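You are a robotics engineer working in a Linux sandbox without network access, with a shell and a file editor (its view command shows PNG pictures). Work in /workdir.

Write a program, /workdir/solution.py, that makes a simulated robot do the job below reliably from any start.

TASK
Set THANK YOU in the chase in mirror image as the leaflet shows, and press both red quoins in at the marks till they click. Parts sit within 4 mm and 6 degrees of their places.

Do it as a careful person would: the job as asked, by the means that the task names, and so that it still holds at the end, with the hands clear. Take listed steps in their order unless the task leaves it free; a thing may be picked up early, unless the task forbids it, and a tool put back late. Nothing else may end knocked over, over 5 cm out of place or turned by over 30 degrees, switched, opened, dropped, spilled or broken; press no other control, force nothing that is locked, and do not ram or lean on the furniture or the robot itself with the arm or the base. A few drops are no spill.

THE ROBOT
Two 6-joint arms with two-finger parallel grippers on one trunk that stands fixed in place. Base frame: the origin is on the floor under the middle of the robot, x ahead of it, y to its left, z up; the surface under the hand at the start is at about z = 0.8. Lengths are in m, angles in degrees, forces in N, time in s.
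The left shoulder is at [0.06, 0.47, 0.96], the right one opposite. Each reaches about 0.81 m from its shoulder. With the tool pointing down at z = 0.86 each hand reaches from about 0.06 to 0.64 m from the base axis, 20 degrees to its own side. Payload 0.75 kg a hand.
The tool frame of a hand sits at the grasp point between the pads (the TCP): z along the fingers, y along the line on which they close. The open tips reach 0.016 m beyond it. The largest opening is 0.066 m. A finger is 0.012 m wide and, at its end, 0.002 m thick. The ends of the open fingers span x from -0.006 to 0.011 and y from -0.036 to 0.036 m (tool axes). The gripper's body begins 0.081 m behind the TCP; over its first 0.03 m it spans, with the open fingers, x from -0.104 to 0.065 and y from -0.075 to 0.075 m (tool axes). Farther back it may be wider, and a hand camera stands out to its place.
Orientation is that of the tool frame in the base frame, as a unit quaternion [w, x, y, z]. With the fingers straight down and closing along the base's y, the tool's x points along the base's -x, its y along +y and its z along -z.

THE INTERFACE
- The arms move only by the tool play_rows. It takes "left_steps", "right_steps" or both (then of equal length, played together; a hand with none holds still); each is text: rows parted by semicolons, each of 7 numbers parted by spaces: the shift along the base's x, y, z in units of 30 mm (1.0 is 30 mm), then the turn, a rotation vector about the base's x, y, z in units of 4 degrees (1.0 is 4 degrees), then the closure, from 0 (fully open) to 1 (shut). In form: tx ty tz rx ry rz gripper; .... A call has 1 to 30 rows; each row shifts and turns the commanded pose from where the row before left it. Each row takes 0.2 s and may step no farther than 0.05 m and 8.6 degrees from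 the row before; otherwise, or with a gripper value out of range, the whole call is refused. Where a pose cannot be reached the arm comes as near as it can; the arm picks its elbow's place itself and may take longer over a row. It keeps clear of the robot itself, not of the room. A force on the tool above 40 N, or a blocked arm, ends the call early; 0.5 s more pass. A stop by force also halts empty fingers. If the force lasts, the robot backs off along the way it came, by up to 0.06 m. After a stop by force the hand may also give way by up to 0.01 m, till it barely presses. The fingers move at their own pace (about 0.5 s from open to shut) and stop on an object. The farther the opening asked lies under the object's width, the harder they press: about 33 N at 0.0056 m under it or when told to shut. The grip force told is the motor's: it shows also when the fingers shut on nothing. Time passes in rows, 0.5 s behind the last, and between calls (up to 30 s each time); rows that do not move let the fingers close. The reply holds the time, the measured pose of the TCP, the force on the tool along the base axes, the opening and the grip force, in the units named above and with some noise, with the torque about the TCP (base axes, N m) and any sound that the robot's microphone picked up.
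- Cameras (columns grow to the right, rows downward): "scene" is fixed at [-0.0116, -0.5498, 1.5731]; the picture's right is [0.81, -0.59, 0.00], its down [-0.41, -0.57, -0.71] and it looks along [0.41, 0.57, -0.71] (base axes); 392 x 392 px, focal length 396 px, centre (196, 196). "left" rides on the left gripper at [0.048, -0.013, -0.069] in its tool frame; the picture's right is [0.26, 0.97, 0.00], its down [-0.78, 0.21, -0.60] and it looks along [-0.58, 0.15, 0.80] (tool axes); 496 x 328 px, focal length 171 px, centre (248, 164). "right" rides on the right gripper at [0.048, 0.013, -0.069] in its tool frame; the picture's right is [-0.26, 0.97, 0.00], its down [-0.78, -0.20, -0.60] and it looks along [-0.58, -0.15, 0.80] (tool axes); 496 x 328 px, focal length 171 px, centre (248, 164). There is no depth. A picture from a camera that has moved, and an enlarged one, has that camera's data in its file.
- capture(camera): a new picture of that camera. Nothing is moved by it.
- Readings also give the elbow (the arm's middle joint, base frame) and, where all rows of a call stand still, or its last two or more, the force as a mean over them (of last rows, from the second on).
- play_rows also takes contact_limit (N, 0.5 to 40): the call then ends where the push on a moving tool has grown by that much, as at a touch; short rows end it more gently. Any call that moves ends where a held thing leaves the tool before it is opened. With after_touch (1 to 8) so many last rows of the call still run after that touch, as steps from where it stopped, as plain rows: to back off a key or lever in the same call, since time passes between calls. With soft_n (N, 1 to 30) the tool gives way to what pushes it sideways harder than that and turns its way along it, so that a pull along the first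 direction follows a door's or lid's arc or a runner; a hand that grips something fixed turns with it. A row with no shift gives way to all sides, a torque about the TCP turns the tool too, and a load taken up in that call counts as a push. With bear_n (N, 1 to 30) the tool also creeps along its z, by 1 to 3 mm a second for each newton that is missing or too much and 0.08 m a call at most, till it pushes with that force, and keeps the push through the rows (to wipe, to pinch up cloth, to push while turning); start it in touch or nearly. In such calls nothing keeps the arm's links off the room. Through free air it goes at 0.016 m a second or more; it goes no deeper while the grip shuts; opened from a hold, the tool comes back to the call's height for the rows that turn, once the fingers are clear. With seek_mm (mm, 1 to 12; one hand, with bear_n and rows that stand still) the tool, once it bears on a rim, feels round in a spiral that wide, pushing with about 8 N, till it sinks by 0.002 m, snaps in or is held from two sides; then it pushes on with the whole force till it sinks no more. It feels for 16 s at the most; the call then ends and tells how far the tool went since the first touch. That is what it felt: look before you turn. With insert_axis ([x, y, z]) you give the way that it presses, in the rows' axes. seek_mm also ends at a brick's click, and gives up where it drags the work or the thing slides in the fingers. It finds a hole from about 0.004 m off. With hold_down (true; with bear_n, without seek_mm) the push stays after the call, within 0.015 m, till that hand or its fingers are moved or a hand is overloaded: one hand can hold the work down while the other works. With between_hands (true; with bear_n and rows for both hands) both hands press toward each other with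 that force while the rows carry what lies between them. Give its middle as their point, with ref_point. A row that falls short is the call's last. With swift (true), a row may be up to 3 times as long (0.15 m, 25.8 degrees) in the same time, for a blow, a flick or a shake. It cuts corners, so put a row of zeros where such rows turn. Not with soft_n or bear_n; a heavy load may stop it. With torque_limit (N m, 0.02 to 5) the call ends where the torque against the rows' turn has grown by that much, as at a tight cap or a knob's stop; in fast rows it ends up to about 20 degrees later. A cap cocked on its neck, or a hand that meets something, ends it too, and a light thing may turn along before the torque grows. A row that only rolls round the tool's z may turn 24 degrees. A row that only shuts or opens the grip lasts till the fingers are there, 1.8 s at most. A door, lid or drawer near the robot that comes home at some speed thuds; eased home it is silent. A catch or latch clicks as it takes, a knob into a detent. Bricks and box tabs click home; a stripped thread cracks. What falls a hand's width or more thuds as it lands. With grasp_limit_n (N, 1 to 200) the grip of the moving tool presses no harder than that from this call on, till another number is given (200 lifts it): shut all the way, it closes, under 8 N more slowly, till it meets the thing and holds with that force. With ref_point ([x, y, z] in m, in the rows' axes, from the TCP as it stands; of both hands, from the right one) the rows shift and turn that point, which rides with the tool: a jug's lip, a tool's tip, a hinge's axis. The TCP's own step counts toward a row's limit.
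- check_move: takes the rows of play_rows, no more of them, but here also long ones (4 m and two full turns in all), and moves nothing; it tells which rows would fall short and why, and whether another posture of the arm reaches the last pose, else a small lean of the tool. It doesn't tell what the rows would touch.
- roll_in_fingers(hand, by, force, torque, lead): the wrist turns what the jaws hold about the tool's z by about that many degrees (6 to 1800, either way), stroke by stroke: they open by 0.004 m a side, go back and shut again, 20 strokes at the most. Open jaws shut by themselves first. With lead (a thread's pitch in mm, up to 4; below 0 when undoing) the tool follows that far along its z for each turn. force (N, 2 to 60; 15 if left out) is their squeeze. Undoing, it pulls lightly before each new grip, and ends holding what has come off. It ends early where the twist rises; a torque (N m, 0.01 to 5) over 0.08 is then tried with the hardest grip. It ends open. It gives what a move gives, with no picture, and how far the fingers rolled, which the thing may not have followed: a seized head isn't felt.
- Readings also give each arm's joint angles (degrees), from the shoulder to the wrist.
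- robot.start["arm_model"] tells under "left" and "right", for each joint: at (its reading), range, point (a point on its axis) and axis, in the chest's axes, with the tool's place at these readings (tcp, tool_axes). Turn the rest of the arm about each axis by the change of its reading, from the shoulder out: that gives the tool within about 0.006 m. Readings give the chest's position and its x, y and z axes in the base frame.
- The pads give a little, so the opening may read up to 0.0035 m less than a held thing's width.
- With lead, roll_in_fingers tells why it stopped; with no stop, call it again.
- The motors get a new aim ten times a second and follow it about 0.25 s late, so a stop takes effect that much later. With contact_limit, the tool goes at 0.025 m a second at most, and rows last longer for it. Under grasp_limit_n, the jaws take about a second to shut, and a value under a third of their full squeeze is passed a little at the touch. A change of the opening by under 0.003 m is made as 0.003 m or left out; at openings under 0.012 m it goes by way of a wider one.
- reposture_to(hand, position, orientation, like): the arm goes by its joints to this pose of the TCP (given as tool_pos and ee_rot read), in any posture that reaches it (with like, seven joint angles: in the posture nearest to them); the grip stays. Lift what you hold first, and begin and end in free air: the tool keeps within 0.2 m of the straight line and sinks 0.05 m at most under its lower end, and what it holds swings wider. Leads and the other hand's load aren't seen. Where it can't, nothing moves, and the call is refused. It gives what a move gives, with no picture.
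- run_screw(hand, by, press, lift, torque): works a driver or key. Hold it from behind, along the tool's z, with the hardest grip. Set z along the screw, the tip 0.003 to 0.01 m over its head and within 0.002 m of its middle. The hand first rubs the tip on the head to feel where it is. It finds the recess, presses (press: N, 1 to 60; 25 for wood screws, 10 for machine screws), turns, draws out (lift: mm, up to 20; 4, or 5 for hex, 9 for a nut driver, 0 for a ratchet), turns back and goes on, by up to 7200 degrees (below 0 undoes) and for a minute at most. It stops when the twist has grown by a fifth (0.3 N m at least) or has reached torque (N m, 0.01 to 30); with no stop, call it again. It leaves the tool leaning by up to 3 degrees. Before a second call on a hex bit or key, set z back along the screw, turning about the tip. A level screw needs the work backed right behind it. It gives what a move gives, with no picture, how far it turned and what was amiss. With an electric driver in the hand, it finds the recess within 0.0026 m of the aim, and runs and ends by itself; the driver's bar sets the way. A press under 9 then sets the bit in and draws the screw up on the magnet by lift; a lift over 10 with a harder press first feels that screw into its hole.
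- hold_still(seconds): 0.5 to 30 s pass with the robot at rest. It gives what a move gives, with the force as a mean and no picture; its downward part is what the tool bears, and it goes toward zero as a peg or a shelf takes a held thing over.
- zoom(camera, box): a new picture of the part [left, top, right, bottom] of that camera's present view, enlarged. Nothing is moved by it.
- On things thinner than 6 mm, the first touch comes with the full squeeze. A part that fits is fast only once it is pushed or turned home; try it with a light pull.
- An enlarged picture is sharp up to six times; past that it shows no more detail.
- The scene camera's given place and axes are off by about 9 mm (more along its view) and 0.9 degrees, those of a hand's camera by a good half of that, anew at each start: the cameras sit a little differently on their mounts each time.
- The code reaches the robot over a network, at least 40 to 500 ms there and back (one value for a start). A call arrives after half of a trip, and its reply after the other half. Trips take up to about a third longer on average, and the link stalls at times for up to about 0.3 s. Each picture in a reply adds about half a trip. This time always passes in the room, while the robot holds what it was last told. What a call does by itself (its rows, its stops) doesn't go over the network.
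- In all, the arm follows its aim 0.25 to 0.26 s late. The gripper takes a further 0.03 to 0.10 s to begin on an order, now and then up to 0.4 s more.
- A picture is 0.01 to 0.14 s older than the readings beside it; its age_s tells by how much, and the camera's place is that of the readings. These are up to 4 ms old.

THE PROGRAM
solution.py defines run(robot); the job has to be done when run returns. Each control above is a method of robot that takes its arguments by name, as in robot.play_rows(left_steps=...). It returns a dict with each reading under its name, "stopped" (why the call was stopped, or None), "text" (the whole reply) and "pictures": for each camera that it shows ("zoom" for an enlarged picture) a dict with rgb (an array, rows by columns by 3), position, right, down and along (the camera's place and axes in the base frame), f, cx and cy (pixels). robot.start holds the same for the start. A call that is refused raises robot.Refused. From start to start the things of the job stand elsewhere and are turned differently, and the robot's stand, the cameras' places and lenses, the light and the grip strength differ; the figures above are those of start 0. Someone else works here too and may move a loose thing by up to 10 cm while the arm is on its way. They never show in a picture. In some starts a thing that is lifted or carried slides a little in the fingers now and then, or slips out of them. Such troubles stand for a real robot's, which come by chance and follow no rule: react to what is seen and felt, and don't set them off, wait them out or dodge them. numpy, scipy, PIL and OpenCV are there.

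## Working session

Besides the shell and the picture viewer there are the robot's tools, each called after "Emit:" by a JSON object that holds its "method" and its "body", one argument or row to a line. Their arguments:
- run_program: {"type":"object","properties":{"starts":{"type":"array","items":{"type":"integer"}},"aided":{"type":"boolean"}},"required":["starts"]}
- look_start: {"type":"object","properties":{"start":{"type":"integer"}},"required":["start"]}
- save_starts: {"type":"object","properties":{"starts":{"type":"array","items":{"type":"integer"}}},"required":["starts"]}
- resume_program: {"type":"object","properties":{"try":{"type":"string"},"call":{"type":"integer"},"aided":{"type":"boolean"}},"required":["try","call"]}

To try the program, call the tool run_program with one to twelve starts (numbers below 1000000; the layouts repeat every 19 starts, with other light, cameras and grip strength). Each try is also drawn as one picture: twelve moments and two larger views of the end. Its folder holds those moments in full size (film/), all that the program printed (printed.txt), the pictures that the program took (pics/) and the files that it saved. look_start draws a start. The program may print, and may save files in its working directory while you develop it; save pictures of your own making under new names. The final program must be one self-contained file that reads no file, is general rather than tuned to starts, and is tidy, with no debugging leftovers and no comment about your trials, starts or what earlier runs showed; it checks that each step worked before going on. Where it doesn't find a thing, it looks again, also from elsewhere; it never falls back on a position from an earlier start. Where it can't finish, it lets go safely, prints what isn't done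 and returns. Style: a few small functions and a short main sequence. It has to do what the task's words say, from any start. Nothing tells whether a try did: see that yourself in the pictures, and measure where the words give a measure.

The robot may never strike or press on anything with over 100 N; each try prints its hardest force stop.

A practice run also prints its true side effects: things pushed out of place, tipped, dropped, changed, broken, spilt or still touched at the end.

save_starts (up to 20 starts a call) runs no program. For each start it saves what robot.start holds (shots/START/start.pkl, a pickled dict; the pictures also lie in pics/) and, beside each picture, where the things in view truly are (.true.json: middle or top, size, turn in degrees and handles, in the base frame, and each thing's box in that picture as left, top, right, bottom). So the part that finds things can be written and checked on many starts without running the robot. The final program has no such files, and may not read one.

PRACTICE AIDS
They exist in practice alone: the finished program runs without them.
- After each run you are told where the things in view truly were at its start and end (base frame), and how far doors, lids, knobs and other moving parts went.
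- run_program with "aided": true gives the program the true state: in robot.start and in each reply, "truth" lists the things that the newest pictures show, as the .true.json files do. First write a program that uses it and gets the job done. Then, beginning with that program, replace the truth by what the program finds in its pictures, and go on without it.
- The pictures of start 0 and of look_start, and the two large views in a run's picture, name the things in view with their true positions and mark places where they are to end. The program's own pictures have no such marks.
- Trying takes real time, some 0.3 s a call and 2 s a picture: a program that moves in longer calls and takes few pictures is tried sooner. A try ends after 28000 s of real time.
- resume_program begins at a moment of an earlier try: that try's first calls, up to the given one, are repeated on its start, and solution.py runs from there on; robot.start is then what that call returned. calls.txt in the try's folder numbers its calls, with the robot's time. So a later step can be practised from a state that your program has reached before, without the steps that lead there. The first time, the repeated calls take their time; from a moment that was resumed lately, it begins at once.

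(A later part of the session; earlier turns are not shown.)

```bash
cd /workdir && cat src/room.py src/calib.py src/survey.py
```

```text
from arm import *  #DEVIMPORT


# ---------------------------------------------------------------- keeping clear

class Trouble(Exception):
    """A step did not work out."""


def grid(lo, hi, step):
    """Points on the surface of a box."""
    points = np.array(list(itertools.product(*[np.linspace(a, b, int((b - a) / step) + 2) for a, b in zip(lo, hi)])))
    return points[((points == lo) | (points == hi)).any(1)]


HAND_BOXES = np.array([[(-100, -23, -122), (-25, 23, -88)], [(22, -23, -82), (62, 23, -60)],
                       [(-16, -74, -84), (22, 74, -62)], [(-30, -28, -215), (28, 28, -84)]]) * MM
HAND_POINTS = np.concatenate([grid(lo - 3 * MM, hi + 3 * MM, 0.035) for lo, hi in HAND_BOXES])
FINGER_POINTS = np.array([(x, y, z) for z in (16, 12, 7, 1, -6, -14, -24, -39, -55)
                          for a, b, thick in [[np.interp(-z, -np.array(FINGER)[:, 0], column) for column in np.array(FINGER).T[1:]]]
                          for x in np.linspace(a, b, 3) for y in (0.1 * (16 - z), thick)]) * MM
MARGINS = collections.defaultdict(lambda: 5, table=2.5, mat=2.5, chase=3, clutter=10, leaflet=10, hand=8)  # mm
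SHAPES["hand"] = Shape(99)
SHAPES["hand"].boxes = [*HAND_BOXES, *np.array([[(-7, -20, 0), (12, 20, 16)], [(-13, -27, -14), (15, 27, 0)], [(-22, -42, -62), (27, 42, -14)]]) * MM]


def finger_points(opening):
    finger = FINGER_POINTS + np.multiply.outer(opening, [(0, 0.5, 0)])
    return np.concatenate([finger, finger * (1, -1, 1)], -2)


def hand_points(opening):
    return np.concatenate([finger_points(opening), np.broadcast_to(HAND_POINTS, np.shape(opening) + HAND_POINTS.shape)], -2)


def gaps(poses, points, things):
    """How far the points, carried at each pose, stay from each thing and from the table (at most 30 mm)."""
    world = apply(poses, points)
    result, columns = np.full((len(things) + 1, len(poses)), 0.03), world.reshape(-1, 3).T.copy()
    result[-1] = np.minimum(world[..., 2].min(1) - TABLE, 0.03)
    for row, thing in zip(result, things):
        outline = apply(thing.pose, thing.shape.hull)
        near = np.flatnonzero(columns[2] < outline[:, 2].max() + 0.03)
        for column, ends in zip(columns[:2], outline.T):
            near = near[abs(column[near] - (ends.max() + ends.min()) / 2) < np.ptp(ends) / 2 + 0.03]
        np.minimum.at(row, near // world.shape[1], distances(apply(inv(thing.pose), columns[:, near].T), thing.shape.boxes))
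    return result


def clearance(poses, points, things):
    return gaps(poses, points, things).min(0)


def risk(poses, points, things):
    """The price of coming nearer to things than their margins."""
    margins = np.array([[MARGINS[thing.kind]] for thing in things] + [[MARGINS["table"]]]) * MM
    return 3 * ((1 - gaps(poses, points, things) / margins).clip(0) ** 2).sum(0)


def sight(cameras, points, distance):
    """How well each hand camera sees each point, from each of six sides."""
    x, y, z = np.moveaxis(apply(inv(cameras), points), -1, 0)
    inside = ramp(abs(x), 0.9 * z, 0.75 * z) * ramp(y, -0.95 * z, -0.8 * z) * ramp(y, 0.05 * z, -0.08 * z) * (z > 0)
    rays = cameras[:, None, :3, 3] - points
    spans = norm(rays, axis=-1)
    sides = turn("z", np.arange(6) * np.pi / 3)[:, :3, :3] @ (0.8, 0, 0.6)
    return (inside * np.minimum(distance / spans, 1) ** 3)[..., None] * (rays / spans[..., None] @ sides.T).clip(0) ** 3


def spread(lo, hi, height, step=0.04):
    """A level grid of points between two corners."""
    return np.array(list(itertools.product(*[np.linspace(a, b, int((b - a) / step) + 2) for a, b in zip(lo, hi)], [height])))


def lifted(poses, height):
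    return shift(z=height) @ poses


class Room:
    """The two arms and what is known of the things round them."""

    def __init__(self, robot):
        self.arms = [Arm(robot, name) for name in SHOULDERS]
        self.chase = self.leaflet = self.clutter = None
        self.mats, self.loose, self.placed, self.busy = [], [], [], set(self.arms)

    def things(self, *but):
        but += tuple(arm.held[0] for arm in self.arms if arm.held)
        return [t for t in [self.chase, self.leaflet, self.clutter] + self.mats + self.loose + self.placed if t and t not in but]

    def other(self, arm):
        return self.arms[arm is self.arms[0]]

    def move_chase(self, pose):
        for part in self.placed:
            part.pose = pose @ inv(self.chase.pose) @ part.pose
        self.chase.pose = pose

    def moving_points(self, arm):
        points = hand_points(arm.opening if not arm.held else arm.width)
        return points if not arm.held else np.r_[points, apply(inv(arm.held[1]), arm.held[0].shape.edges[::4, 0])]

    def rest_pose(self, arm):
        return shift(0.27, 0.9 * arm.shoulder[1], 1.02) @ turn("y", np.pi)

    def travel(self, arm, goal, alone=True):
        """Goes to the goal by the lowest clear way; if it is to be alone, the other arm makes room first."""
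        other = self.other(arm)
        if alone and other in self.busy:
            self.travel(other, self.rest_pose(other), alone=False)
            self.busy.remove(other)
        self.busy.add(arm)
        ways = [[goal]] + [[arm.raised(arm.pose, z), arm.raised(goal, z), goal] for z in (0.89, 0.93, 1.0)]
        ways.append([arm.raised(arm.pose, 0.96), self.rest_pose(arm), arm.raised(goal, 0.96), goal])
        things, shortfalls = self.things() + [Thing("hand", other.pose)], []
        for way in ways:
            q = np.array([arm.q] + [arm.joints(pose) for pose in way]) + arm.errors[:6]
            path = forward(np.concatenate([np.linspace(a, b, 24) for a, b in zip(q, q[1:])]), arm.shoulder)
            gap = clearance(path, self.moving_points(arm), things)
            shortfalls.append(max(min(gap[0], gap[-1], 0.025) - gap.min() - 2 * MM, 0))
        note("travel", arm.name, np.array(shortfalls) / MM)  #DEV
        if not arm.move(*ways[np.argmin(shortfalls)]):
            raise Trouble(f"the {arm.name} arm was stopped on its way")

    def face(self, arm, points, views=(), distance=0.2, roll=None):
        """Brings the camera to where it sees the most of the points that the views don't show well yet."""
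        count = 6000
        aims = points[RNG.integers(len(points), size=(count, 2))].mean(1)
        cameras = (frame(p=aims) @ turn("z", RNG.uniform(0, 2 * np.pi, count)) @ turn("y", np.pi - RNG.uniform(0, 0.7, count))
                   @ frame(p=RNG.uniform(1, 1.5, (count, 1)) * (0, 0, -distance)) @ turn("z", RNG.uniform(0, 2 * np.pi, count)) @ turn("x", -0.35))
        poses = cameras @ inv(arm.mount)
        easy = arm.strain(poses) < 0.9
        cameras, poses = cameras[easy], poses[easy]
        before = 0.15 + sum((sight(view.camera[None], points, distance) for view in views), np.zeros((1, 1, 1)))
        gain = (np.log1p(sight(cameras, points, distance) / before) / before.mean(2, keepdims=True)).mean((1, 2))
        q = arm.joints(poses)
        gain *= np.exp(-0.05 * norm(q - arm.q, axis=1) - 0.1 * arm.strain(poses) - (0 if roll is None else (q[:, 5] - roll) ** 2))
        best = poses[np.argsort(-gain)[:300]]
        best = best[clearance(best, self.moving_points(arm), self.things()) > 0.028] if len(best) else best
        if not len(best):
            raise Trouble("there is no pose to look from")
        self.travel(arm, best[0])
from room import *  #DEVIMPORT


# ---------------------------------------------------------------- the chase, and calibration on it

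def polish(views, shape, poses, scatter, rounds=3, count=12):
    """Fits the edges again and again from poses scattered round the best one so far."""
    for _ in range(rounds):
        poses = np.array([refine(views, shape, pose, 10 * MM * shape.lever, (4, 3, 2))[0] for pose in poses])
        poses = jiggled(shape, poses[[merit(views, shape, poses, MM).argmax()]], scatter * shape.lever, count)[0]
    return poses[0]


def spot_chase(view, place, radius):
    """Searches a picture for the chase round a place; gives its pose, or None."""
    shape, count = SHAPES["chase"], 12000
    poses = frame(p=place + RNG.uniform(-1, 1, (count, 3)) * (radius, radius, 0.015)) @ turn("z", RNG.uniform(0, 2 * np.pi, count))
    poses = poses @ twist(RNG.normal(size=(count, 6)) * (0, 0, 0, 0.04, 0.04, 0))
    merits = np.concatenate([merit([view], shape, part, 8 * MM, 5) for part in np.array_split(poses, 12)])
    poses, merits = climb([view], shape, poses[np.argsort(-merits)[:40]], (8, 6, 6, 4, 4))
    poses = (poses[np.argsort(-merits)[:5], None] @ turn("z", np.arange(4) * np.pi / 2)).reshape(-1, 4, 4)
    poses, merits = climb([view], shape, poses, (4, 3, 3, 2, 2), every=2)
    pose = polish([view], shape, poses[np.argsort(-merits)[:8]], 3 * MM)
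    edges, _, seen = support([view], shape, pose)
    note("chase", view.camera[:3, 3], pose[:3, 3], support([view], shape, pose))  #DEV
    return pose if edges > 0.45 and seen > 100 else None


def flat(pose, height=TABLE):
    return shift(*pose[:2, 3], height) @ turn("z", np.arctan2(pose[1, 0], pose[0, 0]))


def set_chase(room, pose):
    room.chase = Thing("chase", flat(pose))
    if not room.leaflet:
        room.leaflet = Thing("leaflet", shift(pose[0, 3] + 0.12, pose[1, 3] - 0.26, TABLE + 5 * MM) @ turn("z", -np.pi / 2) @ turn("x", 64 * DEG))


def find_chase(room):
    place, views = np.array([0.45, 0.05, TABLE]), []
    for arm in room.arms * 3:
        room.face(arm, spread(place[:2] - 0.2, place[:2] + 0.2, TABLE), views, 0.36)
        views.append(arm.view(arm.picture(WIDE), 6 * MM))
        pose = spot_chase(views[-1], place, 0.22)
        if pose is not None:
            return set_chase(room, pose)
    raise Trouble("the chase was not found")


def see_fingers(arm, pictures):
    """The tool's pose in its camera's axes, from the outline of the open fingers."""
    blend = np.mean([picture["rgb"] for picture in pictures], (0, 3))
    dark = np.percentile(blend[240:], 30) + 15
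    shape = SHAPES["fingers"]
    views = [View(dict(pictures[0], rgb=np.dstack([blend.clip(dark, dark + 50)] * 3)), arm.given_mount)]
    poses = jiggled(shape, np.eye(4)[None], np.r_[[6 * MM] * 3, [0.3 * DEG] * 3], 20000)[0]
    poses = poses[np.argsort(-merit(views, shape, poses, 1.5 * MM))[:30]]
    poses, _ = climb(views, shape, poses, (2, 1.4, 1, 1, 0.7, 0.5), every=1, free=np.repeat([1, 0.1], 3))
    fits = [refine(views, shape, pose, np.r_[[5 * MM] * 3, [1 * DEG] * 3], (1.5, 1, 1)) for pose in poses]
    pose, firmness = max(fits, key=lambda fit: merit(views, shape, fit[0][None], 0.3 * MM)[0])
    note("fingers", untwist(pose) / np.repeat([MM, DEG], 3), support(views, shape, pose, 0.3 * MM))  #DEV
    return inv(arm.given_mount) @ pose, firmness


def fit_errors(room, sights):
    """Joint and mount errors of both arms, and the chase's pose, that explain the sights; gives each one's misfit."""
    sigma = np.r_[np.tile(np.r_[np.array([1, 0.8, 0.8, 2.2, 2, 2.2]) * DEG, 3 * MM, 3 * MM, 5 * MM, [0.45 * DEG] * 3], 2), 1, 1, 1]
    floor = np.diag(np.repeat([0.3 * MM, 0.05 * DEG], 3) ** 2)
    weights = [np.linalg.cholesky(inv(inv(firmness + np.eye(6)) + floor)).T for *_, firmness in sights]

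    def misfits(x):
        for i, arm in enumerate(room.arms):
            arm.errors = (x * sigma)[12 * i:12 * i + 12]
        chase = shift(x[24], x[25]) @ room.chase.pose @ turn("z", x[26])
        return np.array([weight @ untwist(inv(arm.mount @ seen) @ (np.eye(4) if q is None else inv(forward(q + arm.errors[:6], arm.shoulder)) @ chase))
                         for (arm, q, seen, _), weight in zip(sights, weights)])

    x = np.zeros(27)
    for scale in (100, 30, 10, 5, 3, 3):
        r = misfits(x)
        trust = np.repeat(1 / (1 + (r ** 2).mean(1) / scale ** 2), 6)
        J = np.array([(misfits(x + step) - r).ravel() / 1e-5 * trust for step in np.eye(27) * 1e-5]).T
        x -= np.linalg.solve(J.T @ J + np.eye(27), J.T @ (trust * r.ravel()) + x)
    r = misfits(x)
    set_chase(room, shift(x[24], x[25]) @ room.chase.pose @ turn("z", x[26]))
    return np.sqrt((r ** 2).mean(1))


def balance_colours(arm, views, chase):
    """Sets the camera's colour cast and brightness from the grey frame of the chase."""
    grey = chase.shape.skin[chase.shape.colour == COLOURS.index("iron"), 0]
    logs = []
    for view in views:
        uv = view.pixels(apply(inv(view.camera) @ chase.pose, grey))[None]
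        logs += list(view.sample(view.log, uv)[view.sample(view.free, uv) > 0.99])
    logs = np.array(logs)
    arm.balance = arm.balance + np.median(logs - logs[:, 1:2], 0) + np.percentile(logs[:, 1], 30) - 4.25


def solve_calibration(room, shots):
    shape, fingers, sights = SHAPES["chase"], [], []
    for arm in room.arms:
        fingers.append((arm, None, *see_fingers(arm, [picture for a, picture in shots if a is arm])))
        arm.errors = np.r_[arm.errors[:6], untwist(inv(fingers[-1][2] @ arm.given_mount))]
    for again in (False, True):
        sights = []
        for arm, picture in shots:
            view = arm.view(picture)
            pose = room.chase.pose if again else spot_chase(view, room.chase.pose[:3, 3], 0.06)
            if pose is not None:
                pose, firmness = refine([view], shape, pose, 0.01 * shape.lever, (3, 2, 2))
                sights += [(arm, arm.angles(picture), inv(view.camera) @ pose, firmness)] * int(support([view], shape, pose)[0] > 0.45)
        misfit = fit_errors(room, sights + fingers)
        note("misfit", misfit)  #DEV
    good = [sum(a is arm and m < 2.5 for (a, *_), m in zip(sights, misfit)) for arm in room.arms]
    return min(good) >= 5 and misfit[-2:].max() < 4


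def calibrate(room):
    """Looks at the chase from several sides with both hands until the looks agree."""
    for _ in range(3):
        find_chase(room)
        shots = []
        for arm in room.arms:
            views = []
            for roll, distance in [(0, 0.26), (70, 0.2), (150, 0.26), (110, 0.18), (-70, 0.26), (-150, 0.2)]:
                room.face(arm, apply(room.chase.pose, spread((-0.09, -0.09), (0.09, 0.09), 0.018)), views, distance, roll * DEG)
                shots.append((arm, arm.picture(WIDE)))
                views.append(arm.view(shots[-1][1]))
        record("shots", shots=[(a.name, p) for a, p in shots], chase=room.chase.pose)  #DEV
        if solve_calibration(room, shots):
            for arm in room.arms:
                balance_colours(arm, [arm.view(picture) for a, picture in shots if a is arm], room.chase)
            return
    raise Trouble("the cameras could not be calibrated")
from calib import *  #DEVIMPORT


# ---------------------------------------------------------------- looking over the table

STOCK = {"left": [*"THANKYOU", "heart", "heart", "quoin", "quoin"],
         "right": ["side"] * 2 + ["border"] * 2 + ["spacer"] * 3 + ["blue"]}


def zone(room, arm):
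    """The corners of the stretch of table where this arm's parts lie."""
    near, far = ((-0.17, 0.09), (0.19, 0.56)) if arm.name == "left" else ((-0.19, -0.55), (0.16, -0.08))
    return room.chase.pose[:2, 3] + near, room.chase.pose[:2, 3] + far


def look_round(room, arm, points, views, count, distance=0.22):
    """Adds so many looks at the points, each from a new side, to the views."""
    for _ in range(count):
        room.face(arm, points, views, distance)
        views.append(arm.look())


def find_leaflet(room, views):
    shape, count = SHAPES["leaflet"], 20000
    foot = frame(p=room.leaflet.pose[:3, 3] + RNG.normal(size=(count, 3)) * (0.04, 0.04, 0))
    poses = foot @ turn("z", RNG.normal(-np.pi / 2, 0.08, count)) @ turn("x", 62 * DEG)
    poses = climb(views, shape, poses, [5], 1, 2)
    pose = polish(views, shape, poses[0][np.argsort(-poses[1])[:10]], 3 * MM)
    note("leaflet", pose[:3, 3] - room.chase.pose[:3, 3], np.arctan2(pose[1, 0], pose[0, 0]) / DEG, np.arccos(pose[2, 2]) / DEG, support(views, shape, pose))  #DEV
    if support(views, shape, pose)[0] > 0.3:
        room.leaflet.pose = flat(pose, pose[2, 3]) @ turn("x", 62 * DEG)


def find_mat(views, place):
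    shape, count = SHAPES["mat"], 6000
    poses = shift(*place, TABLE) @ twist(RNG.normal(size=(count, 6)) * (0.03, 0.03, 0, 0, 0, 0.06))
    poses, merits = climb(views, shape, poses, [5], 1, 3)
    poses, merits = climb(views, shape, poses[np.argsort(-merits)[:10]], (4, 3, 2, 1.4), every=2, free=np.array([1, 1, 0.3, 0, 0, 1]))
    pose = refine(views, shape, poses[merits.argmax()], np.array([10, 10, 2, 5, 5, 50]) * MM, (4, 3, 2))[0]
    note("mat", pose[:3, 3], support(views, shape, pose))  #DEV
    return Thing("mat", flat(pose))


def doubtful(views, part):
    rivals = [merit for kind, (merit, _) in part.readings.items() if kind != part.kind]
    return part.readings[part.kind][0] - max(rivals + [0]) < 25 or support(views, part.shape, part.pose)[0] < 0.38


def missing(wanted, parts):
    return list((collections.Counter(wanted) - collections.Counter(part.kind for part in parts)).elements())


def gather(room, arm, wanted, lo, hi, views):
    """Finds the wanted parts between lo and hi, with more looks for the missing and the doubtful ones."""
    known, parts = [thing for thing in room.things() if thing.kind not in ("mat", "clutter")], []
    for again in range(4):
        if missing(wanted, parts):
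            look_round(room, arm, spread(lo, hi, 0.82), views, 3 * (again > 0))
            parts = assign(parts + find_parts(views, missing(wanted, parts), lo, hi, known + parts), wanted)
        unsure = [part for part in parts if doubtful(views, part)] * (again < 2)
        note("gather", "missing", missing(wanted, parts), "unsure", [part.kind for part in unsure])  #DEV
        for part in unsure:
            look_round(room, arm, apply(part.pose, part.shape.hull), views, 2, 0.14)
        parts = assign([reread(views, likes(part.kind), part.shape, part.pose) if part in unsure else part for part in parts], wanted)
    room.loose += parts


def survey(room):
    for arm in room.arms[::-1]:
        (lo, hi), views = zone(room, arm), []
        look_round(room, arm, spread(lo, hi, 0.82), views, 8 if arm.name == "left" else 6)
        room.mats.append(find_mat(views, room.chase.pose[:2, 3] + (0.01, 0.3 * np.sign(arm.shoulder[1]))))
        if arm.name == "right":
            find_leaflet(room, views)
        else:
            room.clutter = Thing("clutter", shift(*room.mats[-1].pose[:3, 3] + (0.248, -0.14, 0)))
        gather(room, arm, STOCK[arm.name], lo, hi, views)
```

```bash
cd /workdir && cat src/grasp.py src/form.py
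```

```text
from survey import *  #DEVIMPORT


# ---------------------------------------------------------------- planning how to hold a part

PAD = shift(3.5 * MM, 0, 14 * MM)  # the spot of the pads that is brought to a part's middle
LIMIT, PLAY = 12, 5 * MM  # the highest price of a plan; how far the fingers open to let go
Grips = collections.namedtuple("Grips", "poses widths prices")  # tool poses in a part's axes
Plan = collections.namedtuple("Plan", "price grip step", defaults=(np.inf, 0, None))


@functools.cache
def all_grips(kind):
    shape, rows = SHAPES[kind], []
    stick = shape.size[0] > 0.1
    offsets = np.linspace(-1, 1, 7) * (shape.size[0] / 2 - 16 * MM) if stick else [0]
    for (lo, hi), R in itertools.product(shape.boxes, (QUARTERS[:, None] @ turn("y", np.arange(12) * 7.5 * DEG)).reshape(-1, 4, 4)):
        width = abs(R[:3, 1]) @ (hi - lo)
        if width < 55 * MM and (abs(R[0, 2]) < 0.8 if stick else abs(R[2, 1]) < 0.5):
            rows += [(shift(*(lo + hi) / 2 + (x, 0, 0)) @ R @ shift(z=-shallow * 4.5 * MM) @ inv(PAD), width, 0.6 * shallow + 40 * x * x)
                     for x in offsets for shallow in (0, 1)]
    poses, widths, prices = map(np.array, zip(*rows))
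    snug = clearance(shift(z=1) @ poses, hand_points(widths + 6 * MM), [Thing(kind, shift(z=1))]) > 2 * MM
    return Grips(poses[snug], widths[snug], prices[snug])


def affordable(grips):
    return Grips(*(column[grips.prices < LIMIT] for column in grips))


def effort(arm, *stages):
    """The price of tool poses that lean or lie near the limits of the arm; the first stage holds the most likely to fail."""
    price = np.full(stages[0].shape[:-2], np.inf)
    ok = stages[0][..., 2, 2] < -0.5
    strain = np.max([arm.strain(poses[ok]) for poses in stages], 0)
    price[ok] = np.where(strain < 1, strain ** 2, np.inf) + 2 * (1 + stages[0][ok][:, 2, 2])
    return price


def vetted(prices, risks, slack=0):
    """Adds the risks to all prices that might come within slack of the lowest; the others become infinite."""
    order, result = np.argsort(prices, None)[:(prices < LIMIT).sum()][:6000], np.full(prices.shape, np.inf)
    for batch in np.array_split(order, len(order) // 200 + 1):
        if len(batch) and prices.flat[batch[0]] < result.min() + slack:
            index = np.unravel_index(batch, prices.shape)
            result[index] = prices[index] + risks(*index)
    return result


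def least(prices):
    return np.unravel_index(prices.argmin(), prices.shape)


def picks(room, arm, part, grips=None, slack=3):
    """The grips that can take the part, priced, and for each one the tool's pose and the opening."""
    grips = grips or all_grips(part.kind)
    rolls, extras = np.array([0, 10, -10, 20, -20]) * DEG, np.array([22, 15, 9]) * MM
    poses = part.pose @ grips.poses[:, None] @ PAD @ turn("x", rolls) @ inv(PAD)
    prices = grips.prices[:, None] + effort(arm, poses, lifted(poses, 0.02)) + 5 * abs(rolls)
    openings = np.minimum(grips.widths[:, None] + extras, OPEN)
    prices = vetted(prices[..., None] + (0, 0.2, 0.6), lambda g, r, o: risk(poses[g, r], hand_points(openings[g, o]), room.things(part) + [part]), slack)
    best = [(g, *least(prices[g])) for g in np.flatnonzero(prices.min((1, 2)) < LIMIT)]
    return affordable(grips._replace(prices=prices.min((1, 2)))), [(poses[g, r], openings[g, o]) for g, r, o in best]


def stations(room, part, count=60):
    """Free places on the mats where the part could stand upright."""
    mats = np.array([mat.pose for mat in room.mats])[RNG.integers(len(room.mats), size=40 * count)]
    poses = twist(RNG.uniform(-1, 1, (len(mats), 6)) * (0.1, 0.16, 0, 0, 0, np.pi))
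    inside = (abs(apply(poses, part.shape.hull)[..., :2]) < (0.085, 0.145)).all((1, 2))
    poses = lifted(mats @ poses, MAT - TABLE)[inside]
    room_round = clearance(lifted(poses, 0.005), part.shape.edges[::3, 0], [])
    others = gaps(poses, part.shape.edges[::3, 0], [t for t in room.things(part) if t.kind != "mat"])[:-1].min(0)
    return poses[np.argsort(-others, kind="stable")[:2 * count]]


def rest_plans(room, arm, part, grips):
    """Ways to set the part down on a mat so that it stands or falls upright, the cheapest first."""
    shape, places = part.shape, stations(room, part)
    shares = np.array([0, 0.25, 0.45, 0.6, 0.72, -0.25, -0.45, -0.6, -0.72])
    height = 14 * MM if part.kind == "quoin" else shape.middle[2]
    tips = np.minimum(np.arctan2(shape.size[1::-1] / 2, height), 60 * DEG)
    leans = seated(shape, np.r_[turn("x", shares * tips[0]), turn("y", shares * tips[1] * (shape.size[0] < 0.04))], 0)
    places = places[np.argsort(abs(norm(places[:, :3, 3] - arm.shoulder, axis=1) - 0.45))[:50]]
    keep = np.argsort(grips.prices)[:150]
    poses = (places[:, None] @ leans)[:, :, None] @ grips.poses[keep]
    prices = effort(arm, poses, lifted(poses, 0.03)) + grips.prices[keep] + 2.5 * np.tile(shares, 2)[:, None] ** 2
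    prices = vetted(prices, lambda s, k, g: risk(poses[s, k, g], hand_points(grips.widths[keep[g]] + 2 * PLAY), room.things(part)), 1)
    for s in np.argsort(prices.min((1, 2)))[:(prices.min((1, 2)) < LIMIT).sum()]:
        k, g = least(prices[s])
        yield Plan(prices[s, k, g], keep[g], functools.partial(set_down, room, arm, places[s] @ leans[k], places[s])), places[s]


def pass_plan(room, arm, part, grips, takes):
    """The best way to pass the part to the other hand, which is to hold it by one of the takes."""
    taker = room.other(arm)
    apart = inv(grips.poses)[:, None] @ takes.poses
    hand = [Thing("hand", shift(z=1))]
    prices = grips.prices[:, None] + takes.prices + np.where(norm((inv(PAD) @ apart @ PAD)[..., :3, 3], axis=-1) > 0.04, 0, np.inf)
    prices = vetted(prices, lambda g, t: risk(shift(z=1) @ apart[g, t], hand_points(takes.widths[t] + 0.03), hand)
                    + risk(shift(z=1) @ inv(apart[g, t]), hand_points(grips.widths[g] + 0.03), hand), 1)
    air = frame(Rotation.random(3000, RNG).as_matrix(), RNG.uniform((0.26, -0.08, 0.94), (0.42, 0.08, 1.0), (3000, 3)))
    best = Plan()
    for g, t in zip(*np.unravel_index(np.argsort(prices, None)[:min(40, (prices < LIMIT).sum())], prices.shape)):
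        mine, theirs = air @ grips.poses[g], air @ takes.poses[t]
        strain = np.max([arm.strain(mine), arm.strain(mine @ shift(z=-0.06)), taker.strain(theirs), taker.strain(theirs @ shift(z=-0.08))], 0)
        crossing = (mine[:, 1, 2] - theirs[:, 1, 2]) * np.sign(arm.shoulder[1])
        total = prices[g, t] + np.where((strain < 1) & (crossing < -0.5), strain ** 2, np.inf) + np.maximum(mine, theirs)[:, 2, 2] + 0.7
        total = vetted(total, lambda i: sum(risk(lifted(poses[i], -0.02), hand_points(OPEN), room.things(part)) for poses in (mine, theirs)))
        if total.min() < best.price:
            best = Plan(total.min(), g, functools.partial(hand_over, room, arm, air[total.argmin()], takes.poses[t], takes.widths[t]))
    return best


# ---------------------------------------------------------------- handling a part

LOOSE = np.r_[3 * MM, 3 * MM, 2 * MM, 3 * DEG, 3 * DEG, 4 * DEG]


def go(arm, *poses, **how):
    if not arm.move(*poses, **how):
        raise Trouble(f"the {arm.name} arm was stopped")


def spot(room, arm, part):
    """Takes a close look at a loose part."""
    sigma = np.r_[LOOSE[:3], np.minimum(LOOSE[3:], 4 * MM * part.shape.lever[3:])]
    pose, seen = track(arm.look(WIDE), part, [thing for thing in room.things(part) if thing.kind != "clutter"], sigma)
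    if seen < 0.3:
        raise Trouble(f"the {part.kind} part is not where it was")
    part.pose = pose


def feel(room, arm, view, others=()):
    """Measures how the part sits in the fingers."""
    part, grip = arm.held
    part.pose, across = arm.pose @ inv(grip), abs(grip[:3, 1]) > 0.7
    sigma = np.r_[np.where(across, 1, 4) * MM, np.where(across, 5, 2) * DEG]
    pose, seen = track(view, part, others, sigma)
    if seen < 0.25 or arm.width < 3 * MM:
        raise Trouble(f"the {part.kind} part is not in the fingers")
    part.pose, arm.held = pose, (part, inv(pose) @ arm.pose)


def clasp(arm, part, grip):
    """Shuts the fingers on the part, which then lies flat between them."""
    arm.grip(0)
    axis = np.eye(3)[abs(grip[:3, 1]).argmax()]
    pad, width = inv(part.pose) @ arm.pose @ PAD, arm.width + 3 * MM
    note("clasp", part.kind, width / MM, untwist(inv(grip) @ inv(part.pose) @ arm.pose) / np.repeat([MM, DEG], 3))  #DEV
    off = untwist(inv(grip @ PAD) @ pad) * (1, 0, 1, 0.3, 1, 0)
    arm.held = part, grip @ PAD @ twist(off) @ inv(PAD)


def take(room, arm, part, grip, pose, opening):
    offset, arm.opening = inv(part.pose) @ pose, opening
    room.travel(arm, pose @ shift(z=-0.045))
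    spot(room, arm, part)
    go(arm, part.pose @ offset @ shift(z=-0.012), part.pose @ offset, pace=0.012)
    clasp(arm, part, grip)
    go(arm, lifted(arm.pose, 0.015), arm.raised(arm.pose, arm.pose[2, 3] + 0.05), pace=0.02, touch=True)
    feel(room, arm, arm.look(WIDE))


def let_go(arm, play=PLAY, back=0.045):
    arm.grip(arm.width + 3 * MM + play)
    arm.held = None
    go(arm, arm.pose @ shift(z=-0.02), arm.pose @ shift(z=-back), pace=0.015)


def set_down(room, arm, pose, rest):
    part = arm.held[0]
    room.travel(arm, lifted(pose @ arm.held[1], 0.03))
    feel(room, arm, arm.look(WIDE))
    go(arm, lifted(pose @ arm.held[1], 0.006), lifted(pose @ arm.held[1], -MM), pace=0.01, touch=True)
    let_go(arm, 2 * PLAY)
    part.pose = rest
    spot(room, arm, part)


def hand_over(room, arm, pose, grip, width):
    taker, part = room.other(arm), arm.held[0]
    room.travel(arm, pose @ arm.held[1])
    feel(room, arm, arm.look(WIDE))
    taker.opening = width + 0.03
    room.travel(taker, part.pose @ grip @ shift(z=-0.07), alone=False)
    go(taker, part.pose @ grip @ shift(z=-0.035))
    part.pose, seen = track(taker.look(WIDE), part, [Thing("hand", arm.pose)], np.r_[[3 * MM] * 3, [1.5 * DEG] * 3])
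    go(taker, part.pose @ grip @ shift(z=-0.01), part.pose @ grip, pace=0.012)
    clasp(taker, part, grip)
    if taker.width < 3 * MM:
        taker.held = None
        let_go(taker, 0.03, 0.07)
        raise Trouble("the other hand missed the part")
    let_go(arm, 0.03, 0.06)
from grasp import *  #DEVIMPORT


# ---------------------------------------------------------------- the form

LINES = [["border"], ["spacer"], [*"KNAHT"], ["spacer"], ["heart", *"UOY", "heart"], ["spacer"], ["border"], ["blue"]]
INNER = np.array([80, 77.5]) * MM  # half the chase's inside
# A slot's y is the way in which its part is pushed home. The part goes in with its end toward one of the ways
# (angles from x) tilted down to the entry height, is pressed on by play till that end touches, and is levelled.
Slot = collections.namedtuple("Slot", "kind pose ways tilt entry play gaps")


def flips(kind):
    """The turns that leave a part looking the same."""
    turns = [np.eye(4)] + [turn("z", np.pi)] * (kind not in GLYPHS or kind in "HNO")
    turns += [turn("x", np.pi) @ flip for flip in turns] * (kind in ("side", "spacer", "blue"))
    return shift(*SHAPES[kind].middle) @ np.array(turns) @ shift(*-SHAPES[kind].middle)


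def staging(room, v, depth, behind, step):
    """How far short of v a line may be set down: clear of the lines before it, and with room behind it."""
    rear = min([(inv(room.chase.pose) @ part.pose)[1, 3] - part.shape.size[1] / 2 for part in room.placed[2:]] + [INNER[1]])
    return np.arange(v - depth / 2 + INNER[1] - behind, v + depth / 2 - rear + 8 * MM, -step)


def stick_slot(kind, pose, rim, play, options):
    return Slot(kind, pose, (0, np.pi), 6 * DEG, rim - 7 * MM, play, options)


def row_slots(room, kinds, v):
    """The slots of a row of blocks, from the end that is farthest from the left shoulder."""
    way = np.sign(room.chase.pose[:3, 0] @ (room.chase.pose[:3, 3] - room.arms[0].shoulder))
    widths = np.array([SHAPES[kind].size[0] for kind in kinds])
    places = np.cumsum(widths) - widths / 2 - widths.sum() / 2 + way * MM
    slots = [Slot(kind, shift(u, v, FLOOR * MM), [(1 - way) * np.pi / 2], 0, 10 * MM, 0, []) for kind, u in zip(kinds, places)][::-int(way)]
    slots[-1] = slots[-1]._replace(tilt=15 * DEG, entry=16 * MM)
    rows = [[slot._replace(gaps=[gap]) for slot in slots] for gap in staging(room, v, 34 * MM, 28 * MM, 6 * MM)]
    return min(rows, key=lambda row: sum(min(set_prices(room, room.arms[0], slot, all_grips(slot.kind))[0].min(), LIMIT) for slot in row))


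def form(room):
    """The slots of the form, in the leaflet's order."""
    for side in (-1, 1):
        yield stick_slot("side", shift(side * 73.5 * MM, 0, FLOOR * MM) @ turn("z", -side * np.pi / 2), 10 * MM, 0.5 * MM,
                         np.array([0, 11, 20, 40, 60, 90]) * MM)
    v = INNER[1]
    for kinds in LINES:
        depth = SHAPES[kinds[0]].size[1]
        v -= depth
        if len(kinds) > 1:
            yield from row_slots(room, kinds, v + depth / 2)
        else:
            options = np.r_[staging(room, v + depth / 2, depth, 4 * MM, 3 * MM if v < -0.03 else 6 * MM), [0] * (len(room.placed) == 2)]
            yield stick_slot(kinds[0], shift(0, v + depth / 2, FLOOR * MM), 18 * MM, MM, options)
    for side in (-1, 1):
        yield Slot("quoin", shift(side * 34 * MM, (v - INNER[1]) / 2, FLOOR * MM), [np.pi / 2], 0, 14 * MM, 1.75 * MM, [0])


# ---------------------------------------------------------------- setting a part

def tuck(slot, way, gap, roll, flip):
    """The part's poses on its way into the chase, in the chase's axes."""
    shape, facing = SHAPES[slot.kind], turn("z", way)
    half, snug = abs(facing[:3, 0]) @ shape.size / 2, int(gap == 0 and slot.kind != "quoin")
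    body = shift(-half) @ inv(facing) @ seated(shape, turn("x", roll) @ flip, 0)
    steps = [(-3, slot.entry / MM + 24, 1, 0), (-3, slot.entry / MM, 1, 0), (2, slot.entry / MM, 1, 0),
             (2, slot.entry / MM / 2, 0.2, 0), (1, -1, 0, 0)] + [(0, -0.5, 0, 6.5)] * snug
    return np.array([slot.pose @ shift(y=on * MM - gap - 4 * MM * snug) @ facing @ shift(half + slot.play + x * MM, 0, z * MM)
                     @ turn("y", share * slot.tilt) @ body for x, z, share, on in steps])


def set_prices(room, arm, slot, grips, slack=0):
    """The price of each grip with each way of setting the part, and these ways."""
    rolls = np.array([0, 10, -10, 20, -20]) * DEG
    options = list(itertools.product(slot.ways, slot.gaps, rolls, flips(slot.kind)))
    paths = [tuck(slot, *option) for option in options]
    ends = [slot.pose @ shift(y=-gap) @ seated(SHAPES[slot.kind], turn("x", roll) @ flip, 0) for _, gap, roll, flip in options]
    above, entered, ends = (room.chase.pose @ np.array(poses) @ grips.poses[:, None] for poses in ([p[0] for p in paths], [p[2] for p in paths], ends))
    prices = grips.prices[:, None] + effort(arm, ends, entered, above) + [4 * abs(roll) + 12 * gap + 0.7 * (gap > 0) for _, gap, roll, _ in options]
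    things = [thing for thing in room.things() if thing not in room.loose or thing.kind != slot.kind]
    return vetted(prices, lambda g, o: risk(ends[g, o], hand_points(grips.widths[g] + PLAY), things)
                  + 0.5 * risk(entered[g, o], hand_points(grips.widths[g]), things), slack), options


def direct_plan(room, arm, slot, grips):
    if not len(grips.poses):
        return Plan()
    prices, options = set_prices(room, arm, slot, grips)
    g, o = least(prices)
    return Plan(prices[g, o], g, functools.partial(insert, room, arm, slot, options[o]))


def resting_plan(room, arm, part, slot, grips):
    best = Plan()
    for plan, place in itertools.islice(rest_plans(room, arm, part, grips), 6):
        if plan.price + 2 < best.price - 1.5:
            pose, part.pose = part.pose, place
            onward = min(direct_plan(room, hand, slot, picks(room, hand, part, slack=1)[0]).price for hand in room.arms)
            best, part.pose = min(best, plan._replace(price=plan.price + min(onward, 6) + 2), key=lambda plan: plan.price), pose
    return best


def passing_plan(room, arm, part, slot, grips):
    takes = all_grips(part.kind)
    takes = affordable(takes._replace(prices=set_prices(room, room.other(arm), slot, takes, 2)[0].min(1)))
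    plan = pass_plan(room, arm, part, grips, takes) if len(takes.poses) else Plan()
    return plan._replace(price=plan.price + 2.5)


def best_plan(room, slot, choices):
    """Of (arm, part, grips) choices the one that leads best to the slot, with its plan."""
    plans = [direct_plan(room, arm, slot, grips) for arm, _, grips in choices]
    for i in np.argsort([grips.prices.min() for *_, grips in choices])[:3]:
        for planner in (resting_plan, passing_plan):
            arm, part, grips = choices[i]
            if min(plan.price for plan in plans) > grips.prices.min() + 4 and (planner is resting_plan or part.shape.size[0] > 0.1):
                plans[i] = min(plans[i], planner(room, arm, part, slot, grips), key=lambda plan: plan.price)
    i = np.argmin([plan.price for plan in plans] + [2 * LIMIT])
    if i == len(plans):
        raise Trouble(f"there is no way to bring a {slot.kind} part to its place")
    note("plan", slot.kind, choices[i][0].name, plans[i].step.func.__name__, [plan.price for plan in plans])  #DEV
    return i, plans[i]


def watch_chase(room, arm):
    """Takes a look that fixes the chase, and what the hand holds, as seen from here."""
    view, others = arm.look(WIDE), room.things(room.chase, room.clutter)
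    if arm.held:
        feel(room, arm, view, others + [room.chase])
        others.append(arm.held[0])
    pose, seen = track(view, Thing("chase", flat(room.chase.pose)), others, np.r_[3 * MM, 3 * MM, 2 * MM, 0.6 * DEG, 0.6 * DEG, 1.2 * DEG])
    if seen < 0.3:
        raise Trouble("the chase is not where it was")
    room.move_chase(pose)
    return view


def offset(pose, goal, shape):
    """How far the corners of a part at pose are from those at goal, at the most, along each of the goal's axes."""
    return abs(apply(inv(goal) @ pose, shape.hull) - shape.hull).max(0)


def insert(room, arm, slot, option):
    part, path = arm.held[0], tuck(slot, *option)
    _, gap, roll, flip = option
    room.travel(arm, room.chase.pose @ path[0] @ arm.held[1])
    for _ in range(4):
        watch_chase(room, arm)
        poses = room.chase.pose @ path @ arm.held[1]
        go(arm, poses[0] @ shift(z=0.006), *poses[1:], pace=0.007, touch=True)
        watch_chase(room, arm)
        error = offset(part.pose, room.chase.pose @ path[-1], part.shape)
        note("inserted", part.kind, option[:3], error / MM, untwist(inv(room.chase.pose @ path[-1]) @ part.pose) / np.repeat([MM, DEG], 3))  #DEV
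        if error[2] < 5 * MM:
            break
        go(arm, lifted(arm.pose, 0.02), poses[0], pace=0.012)
    else:
        raise Trouble(f"the {part.kind} part did not go in")
    let_go(arm)
    part.pose = room.chase.pose @ slot.pose @ shift(y=-gap)
    room.loose.remove(part)
    room.placed.append(part)
    check_placed(room, arm, part)
    return part


def check_placed(room, arm, part):
    view = watch_chase(room, arm)
    pose, seen = track(view, part, room.things(part, room.clutter), np.r_[2 * MM, 2 * MM, MM, 1.5 * MM * part.shape.lever[3:]])
    note("placed", part.kind, untwist(inv(room.chase.pose) @ pose) / np.repeat([MM, DEG], 3), seen)  #DEV


def fill(room, slot):
    """Brings a part to the slot, by way of a mat or of the other hand where it has to be turned."""
    for _ in range(12):
        holding = [arm for arm in room.arms if arm.held]
        if holding:
            arm, (part, grip) = holding[0], holding[0].held
            placed = best_plan(room, slot, [(arm, part, Grips(grip[None], np.array([arm.width + 3 * MM]), np.zeros(1)))])[1].step()
            if placed:
                return placed
        else:
            choices = [(arm, part, *picks(room, arm, part)) for part in room.loose if part.kind == slot.kind for arm in room.arms]
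            choices = [choice for choice in choices if choice[3]]
            i, plan = best_plan(room, slot, [choice[:3] for choice in choices])
            arm, part, grips, approaches = choices[i]
            take(room, arm, part, grips.poses[plan.grip], *approaches[plan.grip])
    raise Trouble(f"no {slot.kind} part got to its place")


# ---------------------------------------------------------------- pushing

@functools.cache
def pushers():
    """Tool poses that push along y with the fingers' foremost point over the origin, with their openings and prices."""
    rows = []
    for opening, yaw, lean, aside, low in itertools.product((0, 0.03, OPEN), range(0, 360, 45), range(-24, 49, 6), range(-40, 41, 8), (3.5, 7, 11.5)):
        if opening == 0 or yaw % 180 == 90 and opening * abs(aside) < 0.5:
            R = turn("x", lean * DEG) @ turn("y", aside * DEG + np.pi) @ turn("z", yaw * DEG)
            points = apply(R, finger_points(opening)).reshape(2, -1, 3)
            rise = low * MM - points[..., 2].min()
            ahead = np.where(points[..., 2] + rise < 19 * MM, points[..., 1] - 0.03 * points[..., 2], -1)
            fronts = points[(0, 1), ahead.argmax(1)] if opening else points.reshape(-1, 3)[[ahead.argmax()]]
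            price = 2.5 * ((fronts[:, 2].max() + rise) / 0.018) ** 2 + (1 - opening / OPEN) ** 2
            rows.append((shift(-fronts[:, 0].mean(), -fronts[:, 1].max(), rise) @ R, opening, price))
    return Grips(*map(np.array, zip(*rows)))


def push_home(room, part, slot):
    """Pushes a stick, and whatever stands before it, toward its slot with the fingertips."""
    tools, rear = pushers(), shift(y=-part.shape.size[1] / 2)
    gap = (inv(room.chase.pose @ slot.pose) @ part.pose)[1, 3]
    shorts = np.array([short for short in (0, 0.025, 0.045, 0.06) if short == 0 or slot.pose[1, 3] - short > 0.008 and short < -gap])
    start = slot.pose @ shift(y=gap - 3 * MM) @ rear @ tools.poses
    ends = slot.pose @ frame(p=np.outer(3 * MM - shorts, (0, 1, 0)))[:, None] @ rear @ tools.poses
    starts, things = np.broadcast_to(room.chase.pose @ start, ends.shape), room.things(part)
    prices = np.array([effort(arm, room.chase.pose @ ends, starts, lifted(starts, 0.03)) + 0.3 * (arm not in room.busy) for arm in room.arms])
    prices = vetted(prices + tools.prices + 20 * shorts[:, None], lambda a, s, t: risk(starts[s, t], hand_points(tools.widths[t]), things))
    a, s, t = least(prices)
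    note("push", part.kind, room.arms[a].name, prices.min(), shorts[s], tools.widths[t], tools.poses[t][:3, 2], tools.poses[t][:3, 0], tools.prices[t])  #DEV
    if prices.min() > LIMIT:
        raise Trouble(f"the {part.kind} part is out of reach for a push")
    arm = room.arms[a]
    arm.opening = tools.widths[t]
    room.travel(arm, lifted(room.chase.pose @ start[t], 0.03))
    watch_chase(room, arm)
    go(arm, lifted(room.chase.pose @ start[t], 0.012), room.chase.pose @ start[t], room.chase.pose @ ends[s, t], pace=0.008, touch=True)
    record("pushed", goal=room.chase.pose @ ends[s, t], pose=arm.pose)  #DEV
    back = room.chase.pose @ slot.pose @ shift(y=-5 * MM) @ inv(slot.pose) @ ends[s, t]
    go(arm, back, arm.raised(back, back[2, 3] + 0.04), pace=0.015)
    shove(room, part, slot, shorts[s])
    check_placed(room, arm, part)


def shove(room, part, slot, short):
    """Notes that the part now stands short of its slot by that much, and has taken the lines before it along."""
    part.pose = room.chase.pose @ slot.pose @ shift(y=-short)
    front = None
    for thing in room.placed[:1:-1]:
        local, depth = inv(room.chase.pose) @ thing.pose, thing.shape.size[1]
        if front is None or not (thing.kind in GLYPHS and last in GLYPHS):
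            rear = local[1, 3] - depth / 2 if front is None else max(local[1, 3] - depth / 2, front)
        local[1, 3], front, last = rear + depth / 2, rear + depth, thing.kind
        thing.pose = room.chase.pose @ local
```

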